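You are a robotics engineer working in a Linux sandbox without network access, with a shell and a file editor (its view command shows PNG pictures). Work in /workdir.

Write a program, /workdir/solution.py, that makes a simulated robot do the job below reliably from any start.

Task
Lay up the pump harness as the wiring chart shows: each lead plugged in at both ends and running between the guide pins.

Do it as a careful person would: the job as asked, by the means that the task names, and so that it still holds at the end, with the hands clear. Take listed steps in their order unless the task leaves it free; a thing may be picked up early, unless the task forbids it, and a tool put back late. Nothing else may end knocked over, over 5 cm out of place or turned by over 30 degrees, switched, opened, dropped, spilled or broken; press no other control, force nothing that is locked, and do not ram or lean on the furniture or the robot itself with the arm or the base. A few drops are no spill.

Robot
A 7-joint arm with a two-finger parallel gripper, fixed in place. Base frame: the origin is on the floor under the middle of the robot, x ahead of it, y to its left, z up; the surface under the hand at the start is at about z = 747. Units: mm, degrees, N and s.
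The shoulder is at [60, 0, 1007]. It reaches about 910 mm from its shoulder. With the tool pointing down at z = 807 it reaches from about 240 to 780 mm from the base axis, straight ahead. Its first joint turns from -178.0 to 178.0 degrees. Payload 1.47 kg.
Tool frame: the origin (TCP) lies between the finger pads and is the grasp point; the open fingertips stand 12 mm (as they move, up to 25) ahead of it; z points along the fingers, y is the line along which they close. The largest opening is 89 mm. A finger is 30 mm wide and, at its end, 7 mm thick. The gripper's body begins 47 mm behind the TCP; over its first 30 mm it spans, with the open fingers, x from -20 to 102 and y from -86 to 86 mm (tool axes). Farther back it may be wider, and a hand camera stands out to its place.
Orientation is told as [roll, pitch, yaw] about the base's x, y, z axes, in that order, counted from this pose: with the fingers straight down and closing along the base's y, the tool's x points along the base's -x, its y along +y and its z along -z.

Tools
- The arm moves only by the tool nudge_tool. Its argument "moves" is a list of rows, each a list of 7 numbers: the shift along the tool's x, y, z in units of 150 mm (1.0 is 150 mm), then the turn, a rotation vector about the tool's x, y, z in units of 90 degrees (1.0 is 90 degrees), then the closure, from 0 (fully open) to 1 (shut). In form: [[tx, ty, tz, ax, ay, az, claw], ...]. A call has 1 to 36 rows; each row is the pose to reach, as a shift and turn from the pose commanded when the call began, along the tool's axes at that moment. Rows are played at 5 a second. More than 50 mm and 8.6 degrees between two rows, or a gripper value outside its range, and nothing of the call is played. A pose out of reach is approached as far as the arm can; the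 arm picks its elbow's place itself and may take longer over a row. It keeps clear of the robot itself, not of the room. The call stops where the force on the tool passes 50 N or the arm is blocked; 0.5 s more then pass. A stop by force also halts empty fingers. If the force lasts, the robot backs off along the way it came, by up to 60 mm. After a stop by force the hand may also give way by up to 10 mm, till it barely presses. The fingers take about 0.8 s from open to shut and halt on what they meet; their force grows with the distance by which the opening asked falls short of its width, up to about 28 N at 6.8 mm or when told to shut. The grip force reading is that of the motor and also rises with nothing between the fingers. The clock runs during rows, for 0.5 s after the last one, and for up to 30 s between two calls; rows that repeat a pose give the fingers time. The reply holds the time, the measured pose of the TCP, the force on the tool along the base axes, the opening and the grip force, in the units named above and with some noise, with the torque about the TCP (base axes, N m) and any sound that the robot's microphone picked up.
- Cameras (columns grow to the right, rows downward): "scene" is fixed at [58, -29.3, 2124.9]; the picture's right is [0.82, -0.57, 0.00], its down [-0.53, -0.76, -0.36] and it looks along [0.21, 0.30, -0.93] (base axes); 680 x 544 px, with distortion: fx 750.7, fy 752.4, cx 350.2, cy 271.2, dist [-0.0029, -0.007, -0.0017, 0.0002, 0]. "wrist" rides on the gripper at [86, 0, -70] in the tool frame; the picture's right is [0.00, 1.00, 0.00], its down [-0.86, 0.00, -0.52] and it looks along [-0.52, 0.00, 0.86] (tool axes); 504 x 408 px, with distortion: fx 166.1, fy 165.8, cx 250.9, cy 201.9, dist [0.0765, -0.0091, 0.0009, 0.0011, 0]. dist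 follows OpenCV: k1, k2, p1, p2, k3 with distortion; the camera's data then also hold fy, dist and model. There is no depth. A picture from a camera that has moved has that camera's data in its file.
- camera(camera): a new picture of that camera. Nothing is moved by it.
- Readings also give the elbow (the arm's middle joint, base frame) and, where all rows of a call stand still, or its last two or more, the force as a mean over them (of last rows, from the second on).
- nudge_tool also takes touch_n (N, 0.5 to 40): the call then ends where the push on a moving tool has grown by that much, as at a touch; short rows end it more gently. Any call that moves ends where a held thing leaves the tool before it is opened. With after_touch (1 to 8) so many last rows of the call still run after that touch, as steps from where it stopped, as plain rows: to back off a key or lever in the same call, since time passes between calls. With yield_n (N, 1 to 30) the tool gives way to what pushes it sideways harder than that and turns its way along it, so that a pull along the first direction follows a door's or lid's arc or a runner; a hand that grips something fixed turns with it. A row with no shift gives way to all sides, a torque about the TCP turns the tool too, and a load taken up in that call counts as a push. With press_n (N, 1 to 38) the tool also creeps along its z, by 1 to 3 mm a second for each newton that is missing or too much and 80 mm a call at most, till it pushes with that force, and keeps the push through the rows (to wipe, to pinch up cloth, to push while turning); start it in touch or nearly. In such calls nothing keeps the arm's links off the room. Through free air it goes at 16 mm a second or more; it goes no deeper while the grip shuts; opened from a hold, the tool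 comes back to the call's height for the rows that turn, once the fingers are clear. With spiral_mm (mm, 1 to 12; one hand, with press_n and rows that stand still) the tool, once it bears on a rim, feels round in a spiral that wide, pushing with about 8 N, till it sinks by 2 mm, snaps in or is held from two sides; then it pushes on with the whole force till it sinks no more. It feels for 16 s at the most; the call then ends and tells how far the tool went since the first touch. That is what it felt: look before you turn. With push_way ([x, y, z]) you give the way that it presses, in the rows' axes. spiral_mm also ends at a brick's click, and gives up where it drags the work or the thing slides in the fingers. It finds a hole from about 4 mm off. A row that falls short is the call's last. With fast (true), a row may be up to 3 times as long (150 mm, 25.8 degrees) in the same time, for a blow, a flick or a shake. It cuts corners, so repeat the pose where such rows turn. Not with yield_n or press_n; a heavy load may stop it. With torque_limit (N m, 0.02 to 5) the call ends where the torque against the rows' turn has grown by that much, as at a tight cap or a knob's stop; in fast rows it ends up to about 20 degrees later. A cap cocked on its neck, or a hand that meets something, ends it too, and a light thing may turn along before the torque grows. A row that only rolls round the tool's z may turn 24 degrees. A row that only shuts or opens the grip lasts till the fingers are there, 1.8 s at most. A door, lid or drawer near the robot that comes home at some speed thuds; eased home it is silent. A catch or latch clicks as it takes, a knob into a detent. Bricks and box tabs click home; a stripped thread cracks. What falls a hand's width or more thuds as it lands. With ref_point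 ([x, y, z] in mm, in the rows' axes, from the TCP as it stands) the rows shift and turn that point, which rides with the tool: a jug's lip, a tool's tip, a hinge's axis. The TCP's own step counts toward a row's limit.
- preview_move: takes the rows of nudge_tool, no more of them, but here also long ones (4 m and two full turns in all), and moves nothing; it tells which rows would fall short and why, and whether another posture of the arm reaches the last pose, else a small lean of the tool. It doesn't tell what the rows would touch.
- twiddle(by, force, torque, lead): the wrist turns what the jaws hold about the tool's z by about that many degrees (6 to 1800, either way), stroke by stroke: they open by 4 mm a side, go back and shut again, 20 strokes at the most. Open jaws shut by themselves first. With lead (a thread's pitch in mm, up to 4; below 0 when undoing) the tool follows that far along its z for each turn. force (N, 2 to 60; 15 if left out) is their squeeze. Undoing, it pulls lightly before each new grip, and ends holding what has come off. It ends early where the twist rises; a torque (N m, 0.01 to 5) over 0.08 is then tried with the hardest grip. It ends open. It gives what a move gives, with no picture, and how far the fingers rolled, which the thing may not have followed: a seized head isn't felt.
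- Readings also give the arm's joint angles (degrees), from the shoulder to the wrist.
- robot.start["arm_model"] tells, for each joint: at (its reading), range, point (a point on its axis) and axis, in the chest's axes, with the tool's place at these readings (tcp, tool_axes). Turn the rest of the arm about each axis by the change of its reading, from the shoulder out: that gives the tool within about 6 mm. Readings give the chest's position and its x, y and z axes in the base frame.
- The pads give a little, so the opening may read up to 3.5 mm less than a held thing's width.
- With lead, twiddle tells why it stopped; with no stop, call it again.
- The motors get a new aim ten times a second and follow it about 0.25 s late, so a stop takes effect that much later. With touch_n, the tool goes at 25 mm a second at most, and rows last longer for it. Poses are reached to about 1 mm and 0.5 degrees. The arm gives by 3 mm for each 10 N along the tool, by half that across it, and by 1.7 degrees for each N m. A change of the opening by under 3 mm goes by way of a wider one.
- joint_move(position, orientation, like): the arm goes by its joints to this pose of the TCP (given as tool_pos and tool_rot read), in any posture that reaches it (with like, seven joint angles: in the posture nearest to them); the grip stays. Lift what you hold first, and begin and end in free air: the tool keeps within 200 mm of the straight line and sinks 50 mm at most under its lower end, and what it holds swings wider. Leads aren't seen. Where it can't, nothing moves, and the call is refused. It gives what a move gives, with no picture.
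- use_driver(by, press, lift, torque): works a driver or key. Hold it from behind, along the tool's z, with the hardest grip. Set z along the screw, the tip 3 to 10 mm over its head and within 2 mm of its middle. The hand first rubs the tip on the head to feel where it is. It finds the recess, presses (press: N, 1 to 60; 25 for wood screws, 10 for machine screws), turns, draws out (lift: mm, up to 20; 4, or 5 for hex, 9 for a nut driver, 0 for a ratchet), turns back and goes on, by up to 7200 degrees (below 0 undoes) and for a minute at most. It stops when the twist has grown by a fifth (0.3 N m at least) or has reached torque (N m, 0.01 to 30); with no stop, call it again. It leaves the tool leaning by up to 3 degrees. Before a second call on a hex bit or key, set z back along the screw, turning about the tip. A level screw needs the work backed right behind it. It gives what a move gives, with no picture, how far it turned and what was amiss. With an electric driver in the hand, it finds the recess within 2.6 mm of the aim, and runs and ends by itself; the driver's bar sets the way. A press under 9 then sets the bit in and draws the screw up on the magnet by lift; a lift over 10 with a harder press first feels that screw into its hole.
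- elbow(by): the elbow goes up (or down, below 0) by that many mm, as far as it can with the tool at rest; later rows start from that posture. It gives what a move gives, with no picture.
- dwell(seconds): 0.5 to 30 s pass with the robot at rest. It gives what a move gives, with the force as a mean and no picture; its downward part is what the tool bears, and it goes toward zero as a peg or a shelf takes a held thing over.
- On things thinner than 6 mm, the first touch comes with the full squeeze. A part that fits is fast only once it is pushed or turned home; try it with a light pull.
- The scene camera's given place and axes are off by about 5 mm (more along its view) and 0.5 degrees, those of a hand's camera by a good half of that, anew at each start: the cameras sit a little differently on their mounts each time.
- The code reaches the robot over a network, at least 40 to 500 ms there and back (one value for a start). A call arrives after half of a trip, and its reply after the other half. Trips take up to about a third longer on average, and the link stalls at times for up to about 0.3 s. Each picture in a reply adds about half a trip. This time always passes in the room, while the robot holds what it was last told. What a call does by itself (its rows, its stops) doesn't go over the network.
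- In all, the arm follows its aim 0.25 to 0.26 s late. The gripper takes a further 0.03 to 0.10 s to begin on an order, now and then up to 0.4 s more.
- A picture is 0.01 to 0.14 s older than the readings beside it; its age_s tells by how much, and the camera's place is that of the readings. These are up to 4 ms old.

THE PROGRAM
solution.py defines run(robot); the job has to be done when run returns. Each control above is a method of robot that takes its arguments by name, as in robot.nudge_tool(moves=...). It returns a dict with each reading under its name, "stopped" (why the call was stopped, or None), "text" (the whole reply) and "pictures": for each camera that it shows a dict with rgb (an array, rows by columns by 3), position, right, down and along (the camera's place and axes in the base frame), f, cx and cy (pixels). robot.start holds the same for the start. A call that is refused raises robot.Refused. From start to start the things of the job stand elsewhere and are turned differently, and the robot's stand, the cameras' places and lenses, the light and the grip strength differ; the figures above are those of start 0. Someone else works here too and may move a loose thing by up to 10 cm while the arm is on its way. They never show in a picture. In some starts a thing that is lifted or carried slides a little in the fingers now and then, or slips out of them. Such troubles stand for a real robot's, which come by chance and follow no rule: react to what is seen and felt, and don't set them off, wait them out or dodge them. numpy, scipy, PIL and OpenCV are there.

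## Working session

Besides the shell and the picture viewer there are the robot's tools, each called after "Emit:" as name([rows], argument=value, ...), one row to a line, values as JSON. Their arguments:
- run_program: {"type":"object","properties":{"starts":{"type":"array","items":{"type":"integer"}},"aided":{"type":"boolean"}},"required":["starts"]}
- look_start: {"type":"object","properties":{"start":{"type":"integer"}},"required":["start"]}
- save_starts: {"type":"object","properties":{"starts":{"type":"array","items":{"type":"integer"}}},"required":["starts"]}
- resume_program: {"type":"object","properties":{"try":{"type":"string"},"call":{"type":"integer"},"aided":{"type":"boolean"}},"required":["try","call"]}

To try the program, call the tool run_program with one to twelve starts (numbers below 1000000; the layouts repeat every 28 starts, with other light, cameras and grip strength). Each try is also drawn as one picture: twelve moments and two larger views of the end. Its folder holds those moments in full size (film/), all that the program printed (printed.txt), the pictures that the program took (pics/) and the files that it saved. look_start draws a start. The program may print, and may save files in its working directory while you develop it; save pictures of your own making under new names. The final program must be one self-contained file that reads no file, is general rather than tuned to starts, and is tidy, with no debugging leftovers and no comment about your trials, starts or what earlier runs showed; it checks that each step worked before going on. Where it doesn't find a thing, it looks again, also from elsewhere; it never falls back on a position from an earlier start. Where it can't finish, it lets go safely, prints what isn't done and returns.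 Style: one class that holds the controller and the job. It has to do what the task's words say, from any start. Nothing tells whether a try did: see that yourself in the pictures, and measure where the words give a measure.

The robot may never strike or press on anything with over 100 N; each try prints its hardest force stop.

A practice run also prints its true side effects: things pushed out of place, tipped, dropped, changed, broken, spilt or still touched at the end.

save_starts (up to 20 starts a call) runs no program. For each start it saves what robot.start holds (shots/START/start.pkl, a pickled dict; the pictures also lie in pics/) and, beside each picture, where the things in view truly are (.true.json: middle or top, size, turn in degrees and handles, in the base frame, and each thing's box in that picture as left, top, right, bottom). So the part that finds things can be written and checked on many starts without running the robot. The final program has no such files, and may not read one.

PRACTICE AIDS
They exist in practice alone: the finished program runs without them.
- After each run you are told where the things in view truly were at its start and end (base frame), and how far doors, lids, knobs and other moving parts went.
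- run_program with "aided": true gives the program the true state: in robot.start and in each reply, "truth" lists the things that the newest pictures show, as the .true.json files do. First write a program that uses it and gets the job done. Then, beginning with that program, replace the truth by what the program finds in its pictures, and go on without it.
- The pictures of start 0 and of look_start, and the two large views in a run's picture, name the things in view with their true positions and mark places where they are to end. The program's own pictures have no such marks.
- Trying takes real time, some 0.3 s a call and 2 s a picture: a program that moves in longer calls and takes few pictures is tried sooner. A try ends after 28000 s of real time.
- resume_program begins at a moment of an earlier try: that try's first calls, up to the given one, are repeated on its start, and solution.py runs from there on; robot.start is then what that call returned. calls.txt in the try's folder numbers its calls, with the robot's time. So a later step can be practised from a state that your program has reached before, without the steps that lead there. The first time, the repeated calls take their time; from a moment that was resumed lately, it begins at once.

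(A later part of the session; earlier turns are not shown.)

```bash
cd /workdir; sed -n 240,440p src/p5_job.py
```

```text
        return float(np.linalg.norm(self.pose().tip - poses[-1].tip))

    def travel(self, pose, stride=36.0):
        """Go to a pose by way of a height that clears the board and its leads; the hand hangs down to turn far."""
        now = self.pose()
        height = max(self.board.origin[2] + CRUISE_W, min(now.tip[2], pose.tip[2]))
        steepest = 30 if abs(wrap(pose.heading - now.heading)) > 100 else 90
        vias = [at_height(end, height)._replace(tilt=min(end.tilt, steepest)) for end in (now, pose) if end.tip[2] < height - 1]
        self.move(*map(reachable, vias), pose, stride=stride)

    def face(self, bearing, heading):
        """Bring the hand to rest high over the table, in this direction from the robot."""
        pose = Pose(SHOULDER * [1, 1, 0] + 330 * along(bearing) + 1085 * UP, heading, 0.0)
        if not self.jump(pose):
            self.play(self.steps_through([pose], 30))

    def grip(self, opening):
        """Set the fingers; returns the opening that they reach."""
        claw = float(1 - opening / 89)
        if claw != self.claw:
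            self.claw = claw
            self.play([(self.tcp, self.axes)] * 2)
        return self.reply["opening"]

    def on_board(self, u, v, w, heading, tilt=0.0):
        return Pose(to_base(self.board, [u, v, w]), self.board.yaw + heading, tilt)

    def rise(self, height):
        self.move(reachable(shifted(self.pose(), height * UP)), stride=16)

    def put_down(self):
        """Lower what the fingers hold, let go and rise."""
        now = self.pose()
        over_board = (abs(to_board(self.board, now.tip)[:2]) < [135, 195]).all()
        self.feel(at_height(now, self.board.origin[2] + (PIN_TOP_W + 10 if over_board else TABLE_W + 5)), limit=4)
        self.grip(18)
        self.rise(70)
        self.grip(JAWS)

    def withdraw(self):
        """Set down what is held, draw the fingers out backward and come to rest clear of everything."""
        self.note(self.reply, adopt=True)
        if self.holds_plug() and self.pose().tip[2] > self.board.origin[2] + PIN_TOP_W + 20:
            with suppress(RuntimeError):
                self.put_down()
        self.grip(max(self.reply["opening"], 18))
        now = self.pose()
        if now.tip[2] < self.board.origin[2] + CRUISE_W - 5:
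            back = shifted(now, -35 * self.axes[:, 2])
            self.play(self.steps_through([back, reachable(at_height(back, self.board.origin[2] + CRUISE_W))], 15))
        self.grip(JAWS)
        with suppress(RuntimeError):
            self.face(heading_of(self.board.origin - SHOULDER), self.board.yaw)

    # ------------------------------------------------------------ looking

    def picture(self):
        picture = self.robot.camera(camera="wrist")["pictures"]["wrist"]
        return corrected(make_view(picture, self.reply["opening"]), self.fix)

    def look_from(self, u, v, w, heading, tilt):
        """A picture with the camera at this place over the board, or as near to it as the arm reaches."""
        pose = self.on_board(u, v, w, heading, tilt)
        self.travel(reachable(shifted(pose, hand_axes(pose) @ ([0, 0, FINGERTIP] - CAMERA))))
        return self.picture()

    def survey(self, middle=0.0):
        """Pictures from all round the bench at v = `middle`, each time a little different."""
        self.surveys += 1
        sway = (-15, 0, 15)[self.surveys % 3]
        side = np.sign(to_board(self.board, self.tcp)[1] - middle) or 1
        half = [(-150, 70 - sway, 230, -90, 18), (-50 + sway, 105 + sway, 250, 0, 20), (125, 105 + sway, 250, 0, 10)]
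        stations = half + [(45 - sway, 0, 235, 0, 12)] + [(u, -v, w, -heading, tilt) for u, v, w, heading, tilt in half[::-1]]
        return [self.look_from(u, middle + side * v, w, side * heading, tilt) for u, v, w, heading, tilt in stations]

    def look_along(self, u, middle):
        """Three pictures of the bench around v = `middle`, which show it from 230 short of `u` to 70 beyond."""
        step = 90 * (np.sign(middle - to_board(self.board, self.tcp)[1]) or 1)
        return [self.look_from(u, middle + v, 245, 0, tilt) for v, tilt in ((-step, -6), (0, 14), (step, -6))]

    def find_board(self):
        """Find the board, then measure it and the hand camera's mounting from the socket holes."""
        pictures = self.robot.start["pictures"]
        views = [make_view(pictures["scene"]), make_view(pictures["wrist"], self.reply["opening"])]
        self.grip(JAWS)
        self.move(at_height(self.pose(), 1100))
        for bearing in (20, -25, 65, -70, 110, None):
            score, board = max(map(spot_board, views), key=lambda found: found[0])
            if score > .33:
                break
            if bearing is None:
                raise RuntimeError("the board was not found")
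            self.face(bearing, bearing)
            views = [self.picture(), make_view(self.robot.camera(camera="scene")["pictures"]["scene"])]
        self.board = board
        self.face(heading_of(board.origin - SHOULDER), board.yaw)
        for rise in (0, -15, 15):
            views = [self.look_from(-20, 0, 230, 0, 22)]
            score, board = spot_board(views[0])
            if score > .33:
                self.board = board
            for side in (1, -1):
                views.append(self.look_from(-30, 100 * side, 180 + rise, 0, 25))
                views.append(self.look_from(-35, 280 * side, 150 + rise, -75 * side, 70))
                views.append(self.look_from(0, 165 * side, 180 + rise, -90 * side, 31))
            board, fix, used = measure_board(views, self.board)
            if used >= 18:
                self.board, self.fix = board, fix
                return
        raise RuntimeError("the sockets could not be measured")

    def choose_lead(self, colours):
        """The lead to do next: one that lies on top, has clear plugs and is near the board."""
        sides = {self.side[colour] for colour in colours} if self.side.keys() >= set(colours) else {1, -1}
        costs = {colour: 100.0 for colour in colours}
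        for side in sorted(sides, key=lambda side: -side * to_board(self.board, self.tcp)[1]):
            try:
                views = self.look_along(-25, 300 * side)
            except RuntimeError as error:
                print(error)
                self.withdraw()
                continue
            over = sum((lies_across(view, self.board, side) for view in views), Counter())
            for colour in colours:
                plugs = [plug for plug in find_plugs(views, colour, self.board) if plug.fit > .55][:2]
                if plugs:
                    offset = np.mean([to_board(self.board, plug.centre)[1] for plug in plugs])
                    cost = (abs(offset) / 150 + 2 - len(plugs)
                            + sum(8 * crowding(views, colour, plug.centre, plug.heading) for plug in plugs)
                            + sum(4 * (over[other, colour] > over[colour, other] + 3) for other in colours))
                    if cost < costs[colour]:
                        costs[colour], self.side[colour] = cost, 1 if offset > 0 else -1
            self.debug_log("OVER", over, costs)
        return min(colours, key=costs.get)

    def seek_plugs(self, colour, count):
        """The lead's loose plugs, as many as `count`, and the pictures taken to find them."""
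        side = self.side.get(colour, 1)
        plugs, views = [], []
        stations = [(-25, 300), (65, 220), (-25, 120), (90, 20), (-25, 470), (110, 330), (-25, -220), (90, -220)]
        for u, middle in stations if count == 2 else [stations[1], stations[0], *stations[2:]]:
            views += self.look_along(u, side * middle)
            plugs = find_plugs(views[-3:], colour, self.board, plugs)[:count]
            self.debug_plug(colour, *plugs)
            if len(plugs) == count and plugs[-1].fit > .58:
                break
        return plugs, views

    def measure_plug(self, colour, plug):
        """Look closely from both sides and from right over the plug, ending there."""
        views = []
        for aside in (70, -70, 0):
            (self.move if views else self.travel)(eyeing(self.board, plug, aside))
            views.append(self.picture())
        self.debug_measure(colour, plug, views)
        return gauge_plug(views, colour, plug, self.board.origin[2] + TABLE_W)

    # ------------------------------------------------------------ plugging in

    def holds_plug(self):
        return 10.3 < self.reply["opening"] < 13.5

    def take(self, plug):
        """Grip a loose plug across its body, as deeply as the ground allows, and lift it."""
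        pose = leant(self.board, plug_grip(plug.centre, plug.heading, plug.pitch, 0), np.arange(-30, 1, 5.0))
        depth = min(clearance(self.board, pose._replace(roll=0.0), self.home, .5) - .7, 7)
        if depth < 1.5 or not -25 < plug.pitch < 60 or not within_reach(pose):
            raise RuntimeError("the plug lies too awkwardly to grip")
        pose = shifted(pose, -depth * along(plug.heading, plug.pitch + 90))
        self.lean = plug.pitch - pose.tilt
        self.grip(18)
        turning = abs(wrap(self.pose().heading - pose.heading)) > 45
        (self.travel if turning else self.move)(backed(pose, 35))
        self.feel(pose)
        self.depth = (plug.centre - self.pose().tip) @ along(plug.heading, plug.pitch + 90)
        self.debug_log("DEPTH", round(depth, 1), round(self.depth, 1), pose.roll, round(self.lean))
        if self.depth < .5:
            raise RuntimeError("the fingers met something beside the plug")
        self.grip(0)
        if not self.holds_plug():
            raise RuntimeError("the fingers did not close on the plug alone")
        self.rise(100)

    def free_spot(self, views, colour, name, other, distance=392):
        """Where a plug can lie clear beyond socket `name`, its lead drawn out straight from `other`: (place, heading)."""
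        lane = heading_of(SOCKETS[name] - SOCKETS[other])
        choices = []
        for swing in range(-24, 25, 3):
            place = SOCKETS[other] + distance * along(lane + swing) + (TABLE_W + 6) * UP
            spot, heading = to_base(self.board, place), self.board.yaw + lane + swing + 180
            if abs(place[0]) < 70:
                choices.append((abs(swing) / 12 + 10 * crowding(views, colour, spot, heading, 2), swing, spot, heading))
        self.debug_log("SPOT", [(round(c[0], 1), c[1]) for c in choices], to_board(self.board, min(choices)[2]).round())
        return min(choices)[2:]

    def socket_pose(self, name, lift, back=0.0):
        """The hand pose with the held plug `lift` above home and `back` outside it, swung toward the robot as reach asks."""
        side = np.sign(SOCKETS[name][1])
        centre = to_base(self.board, SOCKETS[name] + UP * SEATED_W)
        poses = [plug_grip(centre, self.board.yaw - side * (90 - swing), 90, self.depth, self.lean)
                 for swing in range(6, 48, 2)]
```

```bash
cd /workdir; cat src/p3_plug.py src/p4_cable.py; cat xl.py xl2.py; cat ed.py
```

```text
# ---------------------------------------------------------------- plugs

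def plug_fit(views, colour, centres, axes):
    """How well plugs with these middles and axes (pin to cable) explain the views: 0 to 1 for each."""
    total, weight = 0, 0
    for view in views:
        sight = centres - view.origin
        sight /= np.linalg.norm(sight, axis=1, keepdims=True)
        cos = abs((sight * axes).sum(1))
        side = np.cross(axes, sight)
        sin = np.linalg.norm(side, axis=1)
        side /= sin[:, None] + 1e-9
        forward = np.cross(sight, side)

        def look(image, stations, widths, rim=0.0, extra=0.0):
            """Mean of a map over points given along the plug's axis and across its outline."""
            s, t = grid(np.asarray(stations, float), np.asarray(widths, float)).reshape(-1, 2).T
            p = sin[:, None] * s + cos[:, None] * rim * np.sqrt(np.maximum(36 - t * t, 0)) + extra
            points = centres[:, None] + p[..., None] * forward[:, None] + t[:, None] * side[:, None]
            return sample(image, project(view, points)).mean(1)

        own = view.plastic[colour]
        body = look(own, [-10, -5, 0, 5, 10], [-4.5, -2, 2, 4.5])
        flanks = look(own, [-10, -5, 0, 5, 10], [-8.5, 8.5])
        pin_end = look(own, [-13], [-4, 4], -1, 1.5) - look(own, [-13], [-4.5, 0, 4.5], -1, -2)
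        boot_end = look(own, [13], [-4.7, 4.7], 1, -1.5) - look(own, [13], [-5.5, 5.5], 1, 3)
        boot = look(view.dark, [17, 19, 21], [-1, 1]) * (1 if colour == "black" else 1 - look(own, [17, 19], [0]))
        cable = look(own, [26, 29], [0]) - look(own, [-21, -26, -29], [0])
        ground = ramp(np.maximum(look(view.light, [-20, 0, 20], [-18]), look(view.light, [-20, 0, 20], [18])), -.8, -.45)
        shown = look(view.clear, [-20, 0, 25], [-8, 8]) > .99
        total += shown * ground * body * (.3 * (1 - flanks) + .2 * pin_end + .1 * boot_end + .25 * boot + .15 * cable)
        weight += shown
    return total / np.maximum(weight, .75 * len(views))


def outline_fit(views, centres, axes):
    """How sharply the views darken across the outlines of plugs with these middles and axes."""
    flanks = [(s, radius, angle, 0) for angle in (0, 180)
              for s, radius in [*((s, 6.3) for s in np.linspace(-11, 11, 7)), (16, 3.4), (19, 3.0), (22, 2.6)]]
    rims = [(-13, 6.3, angle, -1) for angle in (40, 60, 120, 140)] + [(13, 6.3, angle, 1) for angle in (-30, -150)]
    station, radius, angle, facing = np.transpose(flanks + rims)[..., None]
    total, axes = 0, axes[:, None]
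    for view in views:
        sight = (centres - view.origin)[:, None]
        side = np.cross(axes, sight)
        side /= np.linalg.norm(side, axis=-1, keepdims=True)
        far = np.cross(side, axes) * np.sign((axes * sight).sum(-1, keepdims=True))
        radial = np.cos(np.radians(angle)) * side + np.sin(np.radians(angle)) * far
        points = centres[:, None] + station * axes + radius * radial
        outward = 1.4 * np.where(facing, facing * axes, radial)
        outside, inside = (sample(view.pale, project(view, points + step)) for step in (outward, -outward))
        total += (outside - inside).mean(1) / len(views)
    return total


def refine_plug(fit, start, spread):
    """The plug with the best `fit` near `start` = (x, y, z, heading, pitch), within about `spread`."""
    best, spread = np.array(start, float), np.array(spread, float)
    for batch in np.random.default_rng(0).normal(size=(9, 300, 5)):
        trials = best + batch * spread
        elite = trials[np.argsort(-fit(trials[:, :3], along(trials[:, 3], trials[:, 4])))[:25]]
        best, spread = elite.mean(0), .8 * elite.std(0) + .25 * spread
    return SimpleNamespace(centre=best[:3], heading=wrap(best[3]), pitch=best[4],
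                           fit=float(fit(best[None, :3], along(best[3], best[4])[None])[0]))


def gauge_plug(views, colour, rough, table):
    """A plug's pose from close views: its colour tells which end is which, its outline gives the measures."""
    def plausible(centres, axes):
        below = np.maximum(13 * abs(axes[:, 2]) + 6 * np.hypot(axes[:, 0], axes[:, 1]), 23 * axes[:, 2] + 2)
        return outline_fit(views, centres, axes) - np.maximum(table + below - centres[:, 2], 0) / 50

    plugs = []
    for heading in (rough.heading, rough.heading + 180):
        plug = refine_plug(partial(plug_fit, views, colour), [*rough.centre, heading, 8], [3, 3, 3, 8, 14])
        exact = refine_plug(plausible, [*plug.centre, plug.heading, plug.pitch], [1.2, 1.2, 2, 4, 8])
        plugs.append((plug.fit + exact.fit + min(exact.pitch + 5, 0) / 200, exact))
        exact.fit = plug.fit
    return max(plugs, key=lambda entry: entry[0])[1]


def spot_plugs(view, colour, z, near, reach):
    """Plugs of this colour lying at about height z within `reach` of a point, the likeliest first."""
    span = np.arange(-reach, reach + 1, 2.0)
    plane = grid(near[0] + span, near[1] + span, [z])[:, :, 0]
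    flat = sample(view.plastic[colour], project(view, plane))
    thick = cv2.GaussianBlur(flat, (0, 0), 1.8) - cv2.GaussianBlur(flat, (0, 0), 8)
    peaks = (thick == ndimage.maximum_filter(thick, 3)) & (thick > .25)
    spots = plane[peaks][np.argsort(-thick[peaks])[:80]]
    if not len(spots):
        return []
    poses = grid(np.arange(len(spots)), np.arange(0, 360, 12), [-6, -3, 0, 3, 6]).reshape(-1, 3)
    axes = along(poses[:, 1])
    centres = spots[poses[:, 0]] + axes * poses[:, 2:]
    fit = plug_fit([view], colour, centres, axes)
    plugs = []
    while len(plugs) < 5 and fit.max() > .25:
        k = fit.argmax()
        plugs.append(refine_plug(partial(plug_fit, [view], colour), [*centres[k], poses[k, 1], 0], [2, 2, 0, 7, 0]))
        offset = centres - centres[k]
        fit[np.hypot(offset @ axes[k] / 2.5, offset @ np.cross(axes[k], UP)) < 8] = 0
    return sorted(plugs, key=lambda plug: -plug.fit)


def find_plugs(views, colour, board, known=()):
    """Loose plugs of this colour on which the views agree, with those `known` already, the likeliest first."""
    table = board.origin[2] + TABLE_W
    found = list(known)
    for view in views:
        for seen in spot_plugs(view, colour, table + 6, view.origin, 330):
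            rise, pitch = grid(np.arange(0, 70, 2.0), [0.0, 20, 40]).reshape(-1, 2).T
            ray = seen.centre - view.origin
            centres = seen.centre + np.outer(rise, ray / ray[2])
            fit = plug_fit(views, colour, centres, along(seen.heading, pitch)) - (rise + pitch) / 1000
            k = fit.argmax()
            if fit[k] > .3:
                start = [*centres[k], seen.heading, pitch[k]]
                found.append(refine_plug(partial(plug_fit, views, colour), start, [2, 2, 1, 8, 6]))
    plugs = []
    for plug in sorted(found, key=lambda plug: -plug.fit):
        place = to_board(board, plug.centre)
        upright = place[2] > -8 and min(np.hypot(*(place - socket)[:2]) for socket in SOCKETS.values()) < 16
        if (plug.fit > .45 and place[0] < 190 and place[2] > ground(place) and not upright
                and all(np.linalg.norm(plug.centre - other.centre) > 15 for other in plugs)):
            plugs.append(plug)
    return plugs


def crowding(views, colour, centre, heading, scale=1.0):
    """How much of other leads lies where the fingers would come down beside a plug."""
    s, t = scale * grid(np.arange(-12, 23, 2.0), [-17.0, -14, -11, -8, 8, 11, 14, 17]).reshape(-1, 2).T
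    points = centre + np.outer(s, along(heading)) + np.outer(t, along(heading + 90)) - 4 * UP
    return min(sum(sample(view.colour[other], project(view, points)).mean() for other in WIRING if other != colour)
               + 1 - sample(view.clear, project(view, points)).mean() for view in views)


# ---------------------------------------------------------------- cables

def lies_across(view, board, side):
    """Counts by pair of colours (upper, lower) of places beside the board where one lead interrupts another."""
    plane = grid(np.arange(-220, 190, 1.5), side * np.arange(180, 640, 1.5), [TABLE_W + 3])[:, :, 0]
    pixels = project(view, to_base(board, plane))
    flat = {colour: sample(view.colour[colour], pixels) for colour in WIRING}
    ways = along(np.arange(0, 180, 6.0))[:, None, :2] / 1.5

    def both_sides(colour, cells, distances):
        """For each cell and direction, the least of a colour at these distances to either side."""
        steps = ways * np.r_[distances, np.negative(distances)][:, None]
        return sample(flat[colour], (cells[:, None, None] + steps)[..., ::-1]).min(-1)

    pairs = Counter()
    for upper in WIRING:
        for lower in WIRING:
            cells = np.argwhere((flat[upper] > .6) & (flat[lower] < .3) & (ndimage.maximum_filter(flat[lower], 9) > .5))
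            if upper == lower or not len(cells):
                continue
            runs_on = both_sides(upper, cells, [4, 8, 12]).max(1)
            broken = np.max([both_sides(lower, cells, [gap, gap + 4, gap + 8]).max(1) for gap in (5, 8, 12)], axis=0)
            pairs[upper, lower] = int((np.minimum(runs_on, broken) > .4).sum())
    return pairs


def strands(view):
    """For each colour, how surely each pixel shows a thin line of it, however faint."""
    levels = np.clip(128 + 100 * view.tint, 0, 255).round().astype(np.uint8)
    around = np.dstack([cv2.medianBlur(levels[..., k], 41) for k in (0, 1)]) / 100 - 1.28
    local = cv2.GaussianBlur(view.tint, (0, 0), .6) - around * ramp(np.linalg.norm(around, axis=-1, keepdims=True), .3, .2)
    strength, hue = np.hypot(local[..., 0], local[..., 1]), np.degrees(np.arctan2(local[..., 1], local[..., 0]))
    maps = {}
    for colour, (low, high) in {"red": (-12, 22), "yellow": (-96, -62), "green": (-172, -126), "blue": (98, 142)}.items():
        middle, width = (low + high) / 2, (high - low) / 2
        own = strength * ramp(abs(wrap(hue - middle)), width + 6, width)
        peak = cv2.dilate(own, np.ones((5, 5), np.uint8))
        maps[colour] = ramp(own / np.maximum(peak, .25), .25, .8) * view.clear
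    maps["black"] = view.colour["black"]
    return {colour: own - .5 * cv2.morphologyEx(own, cv2.MORPH_OPEN, np.ones((13, 13))) for colour, own in maps.items()}


def carve(views, board, middle):
    """For each colour, the places around v = `middle` where no view rules it out: (board points, support)."""
    cells = grid(np.arange(-240, 210, 3.0), middle + np.arange(-222, 223, 3.0), np.arange(TABLE_W + 2, 150, 3.0))
    cells = cells[cells[..., 2] > ground(cells)]
    spread = np.ones((3, 3), np.uint8)
    evidence = []
    for view in views:
        lines = strands(view)
        cover = np.max([*lines.values(), *view.colour.values()], axis=0)
        for x, y in project(view, to_base(board, PINS)):
            cv2.circle(cover, (round(x), round(y)), 2, 1.0, -1)
        doubt = np.maximum(.1 + .35 * cv2.dilate(cover, spread), .6 * (1 - view.clear))
        evidence.append({colour: np.maximum((own + cv2.dilate(own, spread)) / 2, doubt) for colour, own in lines.items()})

    def support(cells, maps):
        return np.prod([sample(image, project(view, to_base(board, cells)), .6)
                        for view, image in zip(views, maps)], axis=0) ** (1 / len(views))

    anything = [np.max(list(maps.values()), axis=0) for maps in evidence]
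    cells = np.vstack([part[support(part, anything) > .5] for part in np.array_split(cells, 20)])
    cells = cells[sum(sample(view.clear, project(view, to_base(board, cells))) for view in views) > 1.5]
    found = {colour: support(cells, [maps[colour] for maps in evidence]) for colour in WIRING}
    return {colour: (cells[values > .42], values[values > .42]) for colour, values in found.items()}


def trace(cells, support, start, end=None):
    """A cable's course through the carved places from `start` to `end`, or as far as it shows.

    Returns a row (u, v, w, support) for every 2 mm, or None."""
    ends = np.array([start] if end is None else [start, end], float)
    points, support = np.vstack([ends, cells]), np.r_[[.7] * len(ends), support]
    tree = cKDTree(points)
    links = [(k, near) for k, point in enumerate(ends) for near in tree.query_ball_point(point, 15) if near >= len(ends)]
    a, b = np.unique(np.vstack([tree.query_pairs(5.5, output_type="ndarray"), *links]), axis=0).T
    cost = support ** -5.0
    weights = np.linalg.norm(points[a] - points[b], axis=1) * (cost[a] + cost[b]) / 2

    # Stretches that do not show are bridged, at a price.
    sure = np.flatnonzero(support > .68)
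    sure = sure[np.unique(np.round(points[sure] / 6), axis=0, return_index=True)[1]]
    c, d = sure[cKDTree(points[sure]).query_pairs(20 if end is None else 80, output_type="ndarray")].T
    gaps = np.linalg.norm(points[c] - points[d], axis=1)
    c, d, gaps = c[gaps > 6], d[gaps > 6], gaps[gaps > 6]
    graph = sparse.coo_matrix((np.r_[weights, 60 * gaps] + .01, (np.r_[a, c], np.r_[b, d])), shape=(len(points),) * 2)
    distance, before = dijkstra(graph.tocsr(), directed=False, indices=0, return_predecessors=True)
    last = 1
    if end is None:
        run = np.zeros(len(points))
        for k in np.argsort(distance)[1:np.isfinite(distance).sum()]:
            run[k] = run[before[k]] + np.linalg.norm(points[k] - points[before[k]])
        last = np.argmax(np.where(run < LEAD_LENGTH, 8 * run - distance, -np.inf))
    if last == 0 or not np.isfinite(distance[last]):
        return None
    chain = [last]
    while chain[-1] != 0:
        chain.append(before[chain[-1]])
    path = points[chain[::-1]]
    for k, near in enumerate(tree.query_ball_point(path[1:-1], 5.5)):
        path[k + 1] = np.average(points[near], axis=0, weights=support[near] ** 8)
    run = np.r_[0, np.cumsum(np.linalg.norm(np.diff(path, axis=0), axis=1))]
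    if run[-1] < 60:
        return None
    path = np.stack([np.interp(np.arange(0, run[-1], 2), run, path[:, k]) for k in range(3)], -1)
    path = ndimage.gaussian_filter1d(path, 2, axis=0, mode="nearest")
    return np.c_[path, [support[near].max(initial=0) for near in tree.query_ball_point(path, 3.5)]]


def holds_on(path, places, cables):
    """Those of these places on a course that show well: (how awkward it is to grip there, index, heading, pitch, depth)."""
    points, holds = path[:, :3], []
    for k in places:
        if 7 <= k < len(path) - 7 and (seen := path[k - 4:k + 5, 3].mean()) > .66:
            way = points[k + 7] - points[k - 7]
            heading, pitch = heading_of(way), pitch_of(way)
            offset = (np.vstack([points[abs(np.arange(len(path)) - k) > 20], *cables]) - points[k]) @ turn("z", heading)
            beside = offset[(abs(offset[:, 0]) < 19) & (abs(offset[:, 1]) < 18), 2]
            depth = min(np.clip(-5 - beside.max(initial=-99), 5, 11), points[k, 2] - ground(points[k]))
            awkward = (beside > -5 - depth).sum() + 20 * (1 - seen) + abs(pitch) / 10 + 28 - np.linalg.norm(way) - depth / 4
            holds.append((awkward, k, heading, pitch, depth))
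    return holds


def crossings(path):
    """Where the course crosses the plane of the guide pins: (u, w) for each crossing."""
    k = np.flatnonzero((path[:-1, 1] > 0) != (path[1:, 1] > 0))
    share = (path[k, 1] / (path[k, 1] - path[k + 1, 1]))[:, None]
    return (path[k] * (1 - share) + path[k + 1] * share)[:, [0, 2]]


def in_guide(path, height):
    """Whether the course passes between the pins, below this height; one that cuts a curl short must show throughout."""
    if path is None:
        return False
    missing, unseen = LEAD_LENGTH - 2 * len(path), 2 * (path[8:-8, 3] < .45).sum()
    if missing < -55 or unseen > (45 if missing < 55 else 14):
        return False
    return sum(abs(u) < 14.5 and w < height for u, w in crossings(path)) % 2 == 1


def show(paths, colour):
    p = paths.get(colour)
    builtins.print(None if p is None else '%d %s | %s' % (2 * len(p), crossings(p).round().astype(int).tolist(), ' '.join('%d,%d,%d' % tuple(x) for x in p[::19, :3])))

def grab(j, colour, paths, side, bias=0):
    path = paths[colour]
    first, second = (np.linalg.norm(SOCKETS[name]) for name in WIRING[colour])
    middle = len(path) + (first - second) / 2 + bias
    others = [course[:, :3] for other, course in paths.items() if other != colour and course is not None]
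    k, turned = j.take_cable(path, range(int(middle / 2) - 30, int(middle / 2) + 31), others,
                                lambda k, heading: abs(middle - 2 * k - side * BESIDE) / 2 + abs(wrap(heading + 90)) / 60)
    now = j.pose()
    builtins.print('grab', 2 * k, middle, turned, path[k].round(), round(now.heading - j.board.yaw), round(now.tilt), j.reply['opening'])
    return side * BESIDE, turned - 90, reachable(at_height(now, max(j.board.origin[2] + PIN_TOP_W + 15, now.tip[2] + 8)))

def leave(j, v, colour):
    j.grip(44); j.debug_snap()
    j.move(shifted(j.pose(), np.copysign(3, v) * along(j.board.yaw + 90)))
    j.rise(30); j.debug_snap()
    j.rise(140)
    j.grip(JAWS)
    paths = j.courses(); show(paths, colour)
    return paths

def lay(j, colour, paths, side=1, bias=0, yaw=0, R=33, pitch=0, roll=0, dwell=0, du=0):
    v, heading, lifted = grab(j, colour, paths, side, bias)
    j.feel(lifted, j.on_board(0, v, PIN_TOP_W + 50, heading), limit=4, stride=10)
    j.feel(*(j.on_board(0, v, w, heading) for w in (PIN_TOP_W + 15, -13)), limit=4)
    w = to_board(j.board, j.pose().tip)[2]
    out = lambda a, r: np.r_[(side * r * along(90 - a))[:2], w]
    a = j.feel(j.on_board(*out(0, R), heading), limit=4)
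    last = j.on_board(*(out(yaw, R) + [du, 0, 0]), heading - yaw, pitch)._replace(roll=roll)
    b = j.feel(j.on_board(*(out(yaw / 2, R) + [du / 2, 0, 0]), heading - yaw / 2, pitch / 2)._replace(roll=roll / 2), last, limit=4)
    builtins.print('w', round(w), 'short', round(a), round(b))
    if dwell: j.robot.dwell(seconds=dwell)
    j.debug_snap()
    j.grip(44); j.debug_snap()
    j.rise(30); j.debug_snap()
    j.rise(150)
    j.grip(JAWS)
    paths = j.courses(); show(paths, colour)
    return paths

class Ed:
    def __init__(s,p): s.p='/workdir/src/'+p; s.s=open(s.p).read()
    def __enter__(s): return s
    def __exit__(s,t,*a):
        if t is None: open(s.p,'w').write(s.s)
    def rep(s,a,b):
        assert s.s.count(a)==1,(s.s.count(a),a); s.s=s.s.replace(a,b)
    def span(s,a,b,new):
        assert s.s.count(a)==1,(s.s.count(a),a); i=s.s.index(a); j=s.s.index(b,i+1); s.s=s.s[:i]+new+s.s[j:]
```

```bash
cd /workdir; cat src/p2_board.py; ls runs | tail -30; cat ev.sh endv.py
```

```text
# ---------------------------------------------------------------- the board

def spot_board(view):
    """The board's rough pose, from its orange guide plate, blue blocks and grey strip: (score, board)."""
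    orange = cv2.GaussianBlur(view.colour["orange"], (0, 0), 1.5)
    count, labels = cv2.connectedComponents((orange > .15).astype(np.uint8))
    if count < 2:
        return 0.0, None
    index = np.arange(1, count)
    largest = index[np.argsort(-ndimage.sum(orange, labels, index))[:25]]
    centres = np.array(ndimage.center_of_mass(orange, labels, largest))[:, ::-1]
    rows = np.array([76.0, 38, 0, -38, -76])
    blocks = grid(np.r_[rows - 9, rows + 9], [-146.0, -128], [0.0]).reshape(-1, 3)
    strip = grid(np.r_[rows - 10, rows + 10], [131.0, 145], [0.0]).reshape(-1, 3)
    white = grid([-85.0, -50, 50, 85], [-45.0, -20, 20, 45], [BOARD_W]).reshape(-1, 3)
    beyond = np.array([[106.0, -132, 0], [-106, -132, 0], [106, 132, 0], [-106, 132, 0]])
    yaws = np.arange(-180, 180, 1.5)
    turns = turn("z", yaws[:, None])
    best = (0.0, None)
    for centre in on_plane(view, centres, SOCKET_Z + PLATE_W):
        if not 200 < np.hypot(*centre[:2]) < 900:
            continue
        origin = np.r_[centre[:2], SOCKET_Z]
        at_blocks, at_strip, at_white, at_beyond = (project(view, origin + np.einsum("nij,kj->nki", turns, points))
                                                    for points in (blocks, strip, white, beyond))
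        level = np.median(sample(view.light, at_white, -2), axis=1)[:, None]
        grey = ramp(level - sample(view.light, at_strip, 2), .15, .35) * (sample(view.strength, at_strip) < .35)
        score = (sample(view.colour["blue"], at_blocks).mean(1) * (.2 + .8 * grey.mean(1))
                 * (1 - .3 * sample(view.colour["blue"], at_beyond).mean(1)) * ramp(level[:, 0], -.7, -.3))
        score = ndimage.uniform_filter1d(score, 3, mode="wrap")
        if score.max() > best[0]:
            best = (float(score.max()), SimpleNamespace(origin=origin, yaw=float(yaws[score.argmax()])))
    return best


def spot_holes(view, board):
    """Pixels of the socket holes that the view shows clearly, by socket name."""
    step, radius = .5, 30
    offsets = np.arange(-radius, radius + 1) * step
    patch = grid(offsets, offsets, [0.0])[:, :, 0]
    distance = np.linalg.norm(patch[radius - 12:radius + 13, radius - 12:radius + 13], axis=-1)
    disc, ring = distance < 2.8, (distance > 4.3) & (distance < 6)
    kernel = (ring / ring.sum() - disc / disc.sum()).astype(np.float32)
    response = {}
    for name, socket in SOCKETS.items():
        pixels = project(view, to_base(board, socket + patch))
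        if sample(view.clear, pixels).min() > .5:
            response[name] = cv2.filter2D(np.exp(sample(view.light, pixels)), -1, kernel)
            response[name] /= np.median(np.exp(sample(view.light, pixels)))
    if len(response) < 4:
        return {}

    def cell(name, du, dv, spin):
        shift = (turn("z", spin) @ SOCKETS[name] - SOCKETS[name])[:2]
        return [np.clip(np.round((d + s) / step).astype(int) + radius, 5, 2 * radius - 5) for d, s in zip((du, dv), shift)]

    du, dv = np.meshgrid(np.arange(-9, 9.1, .5), np.arange(-9, 9.1, .5), indexing="ij")
    spins = np.arange(-3, 3.1, .25)
    total = np.array([sum(np.clip(r[tuple(cell(name, du, dv, spin))], 0, .5) for name, r in response.items())
                      for spin in spins])
    k, i, j = np.unravel_index(total.argmax(), total.shape)
    holes = {}
    for name, r in response.items():
        a, b = cell(name, du[i, j], dv[i, j], spins[k])
        window = r[a - 5:a + 6, b - 5:b + 6]
        if window[2:-2, 2:-2].max() >= max(window.max(), .16):
            centre = np.array(ndimage.center_of_mass(np.maximum(window - .7 * window.max(), 0)))
            offset = (centre + [a - 5 - radius, b - 5 - radius]) * step
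            holes[name] = project(view, to_base(board, SOCKETS[name] + np.r_[offset, 0]))
    return holes


def fit_board(views, board):
    """Fit the board's pose and the hand camera's mounting to the holes: (board, fix, holes used)."""
    def unpack(x):
        return SimpleNamespace(origin=x[:3], yaw=float(x[3])), x[4:]

    def misses(x):
        pose, fix = unpack(x)
        return np.vstack([project(corrected(view, fix), to_base(pose, [SOCKETS[name] for name in holes]))
                          - list(holes.values()) for view, holes in seen])

    def residuals(x):
        return np.r_[misses(x).ravel() / .4, x[4:7] / .5, x[7:] / 4]

    x = np.r_[board.origin, board.yaw, np.zeros(6)]
    for loss in ("soft_l1", "soft_l1", "cauchy"):
        pose, fix = unpack(x)
        seen = [(view, spot_holes(corrected(view, fix), pose)) for view in views]
        seen = [(view, holes) for view, holes in seen if holes]
        if not seen:
            return board, np.zeros(6), 0
        x = optimize.least_squares(residuals, x, loss=loss, f_scale=1.5, x_scale="jac").x
    return *unpack(x), int((np.linalg.norm(misses(x), axis=1) < 1).sum())


def measure_board(views, rough):
    """The best fit that starts from a pose near the `rough` one."""
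    guesses = (SimpleNamespace(origin=to_base(rough, [u, 0, 0]), yaw=rough.yaw + spin)
               for u in (0, -7, 7) for spin in (0, -4.5, 4.5))
    return max((fit_board(views, guess) for guess in guesses), key=lambda fit: fit[2])


025_start47
026_start29
026_start38
026_start46
026_start49
027_start29
028_start31
028_start35
028_start41
028_start50
029_start30
029_start33
029_start35
029_start36
030_start112
030_start121
030_start123
030_start124
031_start126
031_start127
031_start129
031_start132
032_start135
032_start136
032_start137
032_start138
033_start132
034_start126
035_start126
036_start126
#!/bin/bash
# ev.sh run [pattern]: event lines
d=$(ls -d runs/${1} runs/${1}* 2>/dev/null | head -1)
awk '/\. pic/{p=$3} !/^  \./{print p": "$0} /left the tool|heard: (pop|thud)|out of reach/{print p": >>"$2,$3, ($0~/left the tool/?"SLIP":""), ($0~/pop/?"POP":""), ($0~/thud/?"THUD":""), ($0~/out of reach/?"OOR":"")}' $d/log.txt | grep -v -E 'OVER|namespace' | sed 's/SPOT.*\] \[/SPOT [/; s/\. / /g; s/\.\]/]/g; s/, / /g; s/  */ /g; s/ ERR.*//' | grep -E "${2:-.}" | awk '{k=$1; if($2=="PLUG"){ if(k==lk && lp=="PLUG"){buf=$0; next} else {if(buf!="")print buf; buf=$0}} else {if(buf!="")print buf; buf=""; print}; lk=k; lp=$2} END{if(buf!="")print buf}' | cut -c1-${W:-170}
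"""endv.py run...: the last survey's middle and side views of each run"""
from dv import *
import sys
out=[]
for r in sys.argv[1:]:
    fs=picfiles('/workdir/runs/'+r);row=[]
    for k,box in ((-4,(125,45,260,190)),(-6,(90,60,325,237)),(-2,(90,60,325,237))):
        im=bgr(loadpic(fs[k]));x,y,w,h=box;im=cv2.resize(im[y:y+h,x:x+w],(520,380),interpolation=cv2.INTER_CUBIC);row.append(im)
    cv2.putText(row[0],r,(3,14),0,.5,(255,0,255),2);out.append(np.hstack(row))
cv2.imwrite('v/a.png',np.vstack(out))
```

```bash
cd /workdir; sed -n 432,480p src/p5_job.py; cat runs/036_start126/printed.txt | cut -c1-250; for r in runs/03[0-2]*; do echo $r $(grep -E '^  \. [0-9]+ [0-9]+s' $r/log.txt | tail -1 | cut -c1-20); done
```

```text
        self.debug_log("SPOT", [(round(c[0], 1), c[1]) for c in choices], to_board(self.board, min(choices)[2]).round())
        return min(choices)[2:]

    def socket_pose(self, name, lift, back=0.0):
        """The hand pose with the held plug `lift` above home and `back` outside it, swung toward the robot as reach asks."""
        side = np.sign(SOCKETS[name][1])
        centre = to_base(self.board, SOCKETS[name] + UP * SEATED_W)
        poses = [plug_grip(centre, self.board.yaw - side * (90 - swing), 90, self.depth, self.lean)
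                 for swing in range(6, 48, 2)]
        pose = next((pose for pose in poses if within_reach(shifted(pose, -BACK_OFF * along(pose.heading)))), poses[-1])
        return shifted(pose, lift * UP - back * along(pose.heading))

    def drape(self, name, mate, spot):
        """Lift the held plug till the lead hangs over its `mate`, land that on `spot`, and lead on to above socket `name`."""
        over = at_height(self.socket_pose(name, 0), self.board.origin[2] + CRUISE_W - 15)._replace(tilt=50.0)

        def hanging_over(place):
            headings = over.heading + np.linspace(0, 1, 10) * wrap(self.board.yaw - over.heading)
            poses = [at_height(Pose(place - 70 * along(heading), heading, 50.0), self.board.origin[2] + HANG_W)
                     for heading in headings]
            return next(filter(within_reach, poses), reachable(poses[0]))

        if not self.jump(hanging_over(mate)):
            self.move(hanging_over(mate), stride=24)
        self.move(hanging_over(spot), stride=12)
        self.debug_hang()

        # A very slow landing stops the swing; a swinging plug would roll over and twist the lead.
        self.move(shifted(hanging_over(spot), -24 * UP), stride=.4)
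        self.debug_hang()
        self.move(over, stride=16)
        self.debug_hang()

    def lift_over(self, name, other):
        """Bring the held plug above socket `name`, lifting its cable over what stands on the board."""
        start = at_height(self.pose(), self.board.origin[2] + CRUISE_W - 15)._replace(roll=0.0)
        over = at_height(self.socket_pose(name, 0), start.tip[2])._replace(tilt=20.0)
        if other in self.home:
            inward = to_base(self.board, SOCKETS[other]) - start.tip
            start = shifted(start, unit(inward * [1, 1, 0]) * max(np.hypot(*inward[:2]) - 320, 0))
            span = np.linalg.norm(SOCKETS[name] - SOCKETS[other])
            over = at_height(over, self.board.origin[2] + SEATED_W + np.sqrt(max(350 ** 2 - span ** 2, 140 ** 2)))
        self.move(reachable(start), reachable(over), stride=28)

    def lay_out(self, spot, heading):
        """Set the held plug down on a spot, its cable leaving with this heading."""
        pose = leant(self.board, plug_grip(spot + 25 * UP, heading, 0, self.depth, self.lean))
        self.travel(shifted(pose, 130 * UP + 70 * along(heading)), stride=24)
        self.feel(pose, limit=4, stride=10)
in 26.922339763855295
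stroke 0.0 0.0 stopped in row 8: the force on the tool changed by as much as was asked; the commanded pose now lies on the row's line, as far along as the tool got [0.01, -0.03, -0.05] [-0.7, -1.0, -0.3] set()
stroke 12.4 12.4 None [0.04, -0.05, 0.03] [1.5, 1.2, -0.2] set()
stroke 12.5 12.5 stopped in row 8: the force on the tool changed by as much as was asked; the commanded pose now lies on the row's line, as far along as the tool got [0.04, 0.03, -0.02] [-0.8, -0.5, 0.5] set()
stroke 12.6 12.0 None [0.15, -0.04, -0.02] [1.6, 4.7, 0.0] set()
460 [[80, 119]] | 75,135,36 72,127,71 69,102,98 68,67,111 72,31,118 81,-5,118 78,-34,99 50,-46,79 13,-47,75 -19,-62,71 -43,-90,68 -50,-125,68 -37,-134,39
grab 218 237.33817461537024 180 [ 82. -28. 106.   1.] 70 25 2.7
w -10 short 0 0
464 [[9, 2]] | 75,135,36 74,131,72 71,104,96 58,72,85 40,50,60 24,28,34 13,5,7 -10,-17,0 -40,-33,16 -60,-59,35 -63,-92,51 -56,-125,64 -38,-134,42
runs/030_start112 . 707 1268s joint
runs/030_start121 . 720 1282s joint
runs/030_start123 . 719 1247s joint
runs/030_start124 . 701 1314s joint
runs/031_start126 . 1583 2799s nudge
runs/031_start127 . 845 1430s joint
runs/031_start129 . 715 1336s joint
runs/031_start132 . 1408 2450s joint
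runs/032_start135 . 708 1572s joint
runs/032_start136 . 710 1323s joint
runs/032_start137 . 894 1847s joint
runs/032_start138 . 693 1253s joint
```

```bash
cd /workdir; for r in 030_start124 031_start126 032_start137; do echo == $r; ./ev.sh $r 'LEAD|!!|TEASE|DEPTH|GRASP|LAYOUT' | head -24; done
```

```text
== 030_start124
13: LEAD blue
19: DEPTH 5.4 5.4 0.0 5
25: DEPTH 4.9 2.3 0.0 5
32: GRASP 454 238 [177.2 9.3 49.1 0.7] h 110 t -1 r -14.0 cost 7.0
46: LEAD yellow
52: DEPTH 4.1 4.1 0.0 5
58: DEPTH 7 7.0 0.0 5
65: GRASP 450 194 [ 19.2 -29.7 13.7 0.9] h -77 t -25 r 0.0 cost 4.4
76: LEAD black
82: DEPTH 3.9 3.9 0.0 5
88: DEPTH 7 7.0 0.0 5
95: GRASP 458 258 [84.3 19.5 27.2 1 ] h 66 t -5 r 0.0 cost 0.4
106: LEAD red
112: DEPTH 5.1 0.4 0.0 5
112: !! red: the fingers met something beside the plug
119: DEPTH 5.3 5.3 0.0 5
125: DEPTH 6.1 6.1 0.0 5
132: GRASP 456 254 [-100.1 34.1 37.1 0.8] h 100 t -3 r 0.0 cost 2.5
140: LEAD green
146: DEPTH 5.0 5.0 0.0 5
152: DEPTH 7 7.0 0.0 5
159: GRASP 454 246 [128.3 28.8 43.4 0.8] h 77 t 5 r 0.0 cost 3.1
174: !! 5 of 5 leads are plugged in and run between the guide pins
== 031_start126
13: LEAD black
19: DEPTH 4.7 4.7 0.0 5
25: DEPTH 7 7.0 0.0 5
32: GRASP 458 258 [60.5 10.7 9 0.9] h 50 t -25 r 0.0 cost 4.4
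46: LEAD blue
52: DEPTH 4.6 5.3 0.0 5
58: DEPTH 7 7.0 0.0 5
65: GRASP 448 192 [149.7 35.9 -18.3 0.9] h 134 t 0 r -6.0 cost 12.0
79: LEAD yellow
85: DEPTH 5.3 5.3 0.0 5
91: DEPTH 7 7.0 0.0 5
98: GRASP 450 194 [ 87.8 -18.8 49.3 0.9] h -63 t 4 r 0.0 cost 1.7
109: LEAD red
115: DEPTH 4.1 -7.2 0.0 5
115: !! red: the fingers met something beside the plug
122: DEPTH 5.6 0.3 0.0 5
122: !! red: the fingers met something beside the plug
133: TEASE 30 0
133: GRASP 306 30 [-33 333 -28.8 1 ] h 15 t 0 r 0.0 cost -0.8
139: DEPTH 6.1 2.9 0.0 5
145: DEPTH 4.5 4.5 0.0 5
152: GRASP 458 216 [111.5 -18.1 122.4 0.7] h -95 t -22 r 0.0 cost 7.5
160: GRASP 468 238 [ 13.2 -6.1 135.5 0.8] h -70 t -25 r 0.0 cost 7.2
168: LEAD green
== 032_start137
15: LEAD blue
21: DEPTH 4.7 5.3 0.0 5
27: DEPTH 7 7.0 0.0 5
35: GRASP 450 244 [114.2 -50.4 -15.5 1 ] h -133 t 0 r 0.0 cost 7.4
43: GRASP 450 202 [ 50.6 -10.1 -15.5 0.9] h 34 t 0 r 0.0 cost 6.0
57: LEAD black
69: DEPTH 5.1 5.1 0.0 5
78: DEPTH 7 7.0 0.0 5
85: GRASP 456 204 [ 0.9 44.9 -16.5 0.9] h -5 t 0 r 0.0 cost 7.9
99: LEAD yellow
108: DEPTH 7 7.0 0.0 5
114: DEPTH 7.0 7.0 0.0 5
121: GRASP 454 200 [ 54.7 -23.3 116 0.7] h -62 t 19 r 0.0 cost 6.5
129: GRASP 452 198 [13.8 35.5 1.1 0.9] h -21 t -21 r 0.0 cost 9.0
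137: GRASP 450 212 [ 45.2 -25.2 85.8 0.9] h -78 t 5 r 0.0 cost 2.0
148: LEAD green
154: DEPTH 4.7 4.7 0.0 5
160: DEPTH 7 7.0 0.0 5
167: GRASP 456 248 [118.3 25.7 54.8 0.7] h 64 t 0 r 0.0 cost 3.8
175: LEAD red
181: DEPTH 4.3 -7.1 0.0 5
181: !! red: the fingers met something beside the plug
188: DEPTH 4.2 -4.4 0.0 5
188: !! red: the fingers met something beside the plug
```

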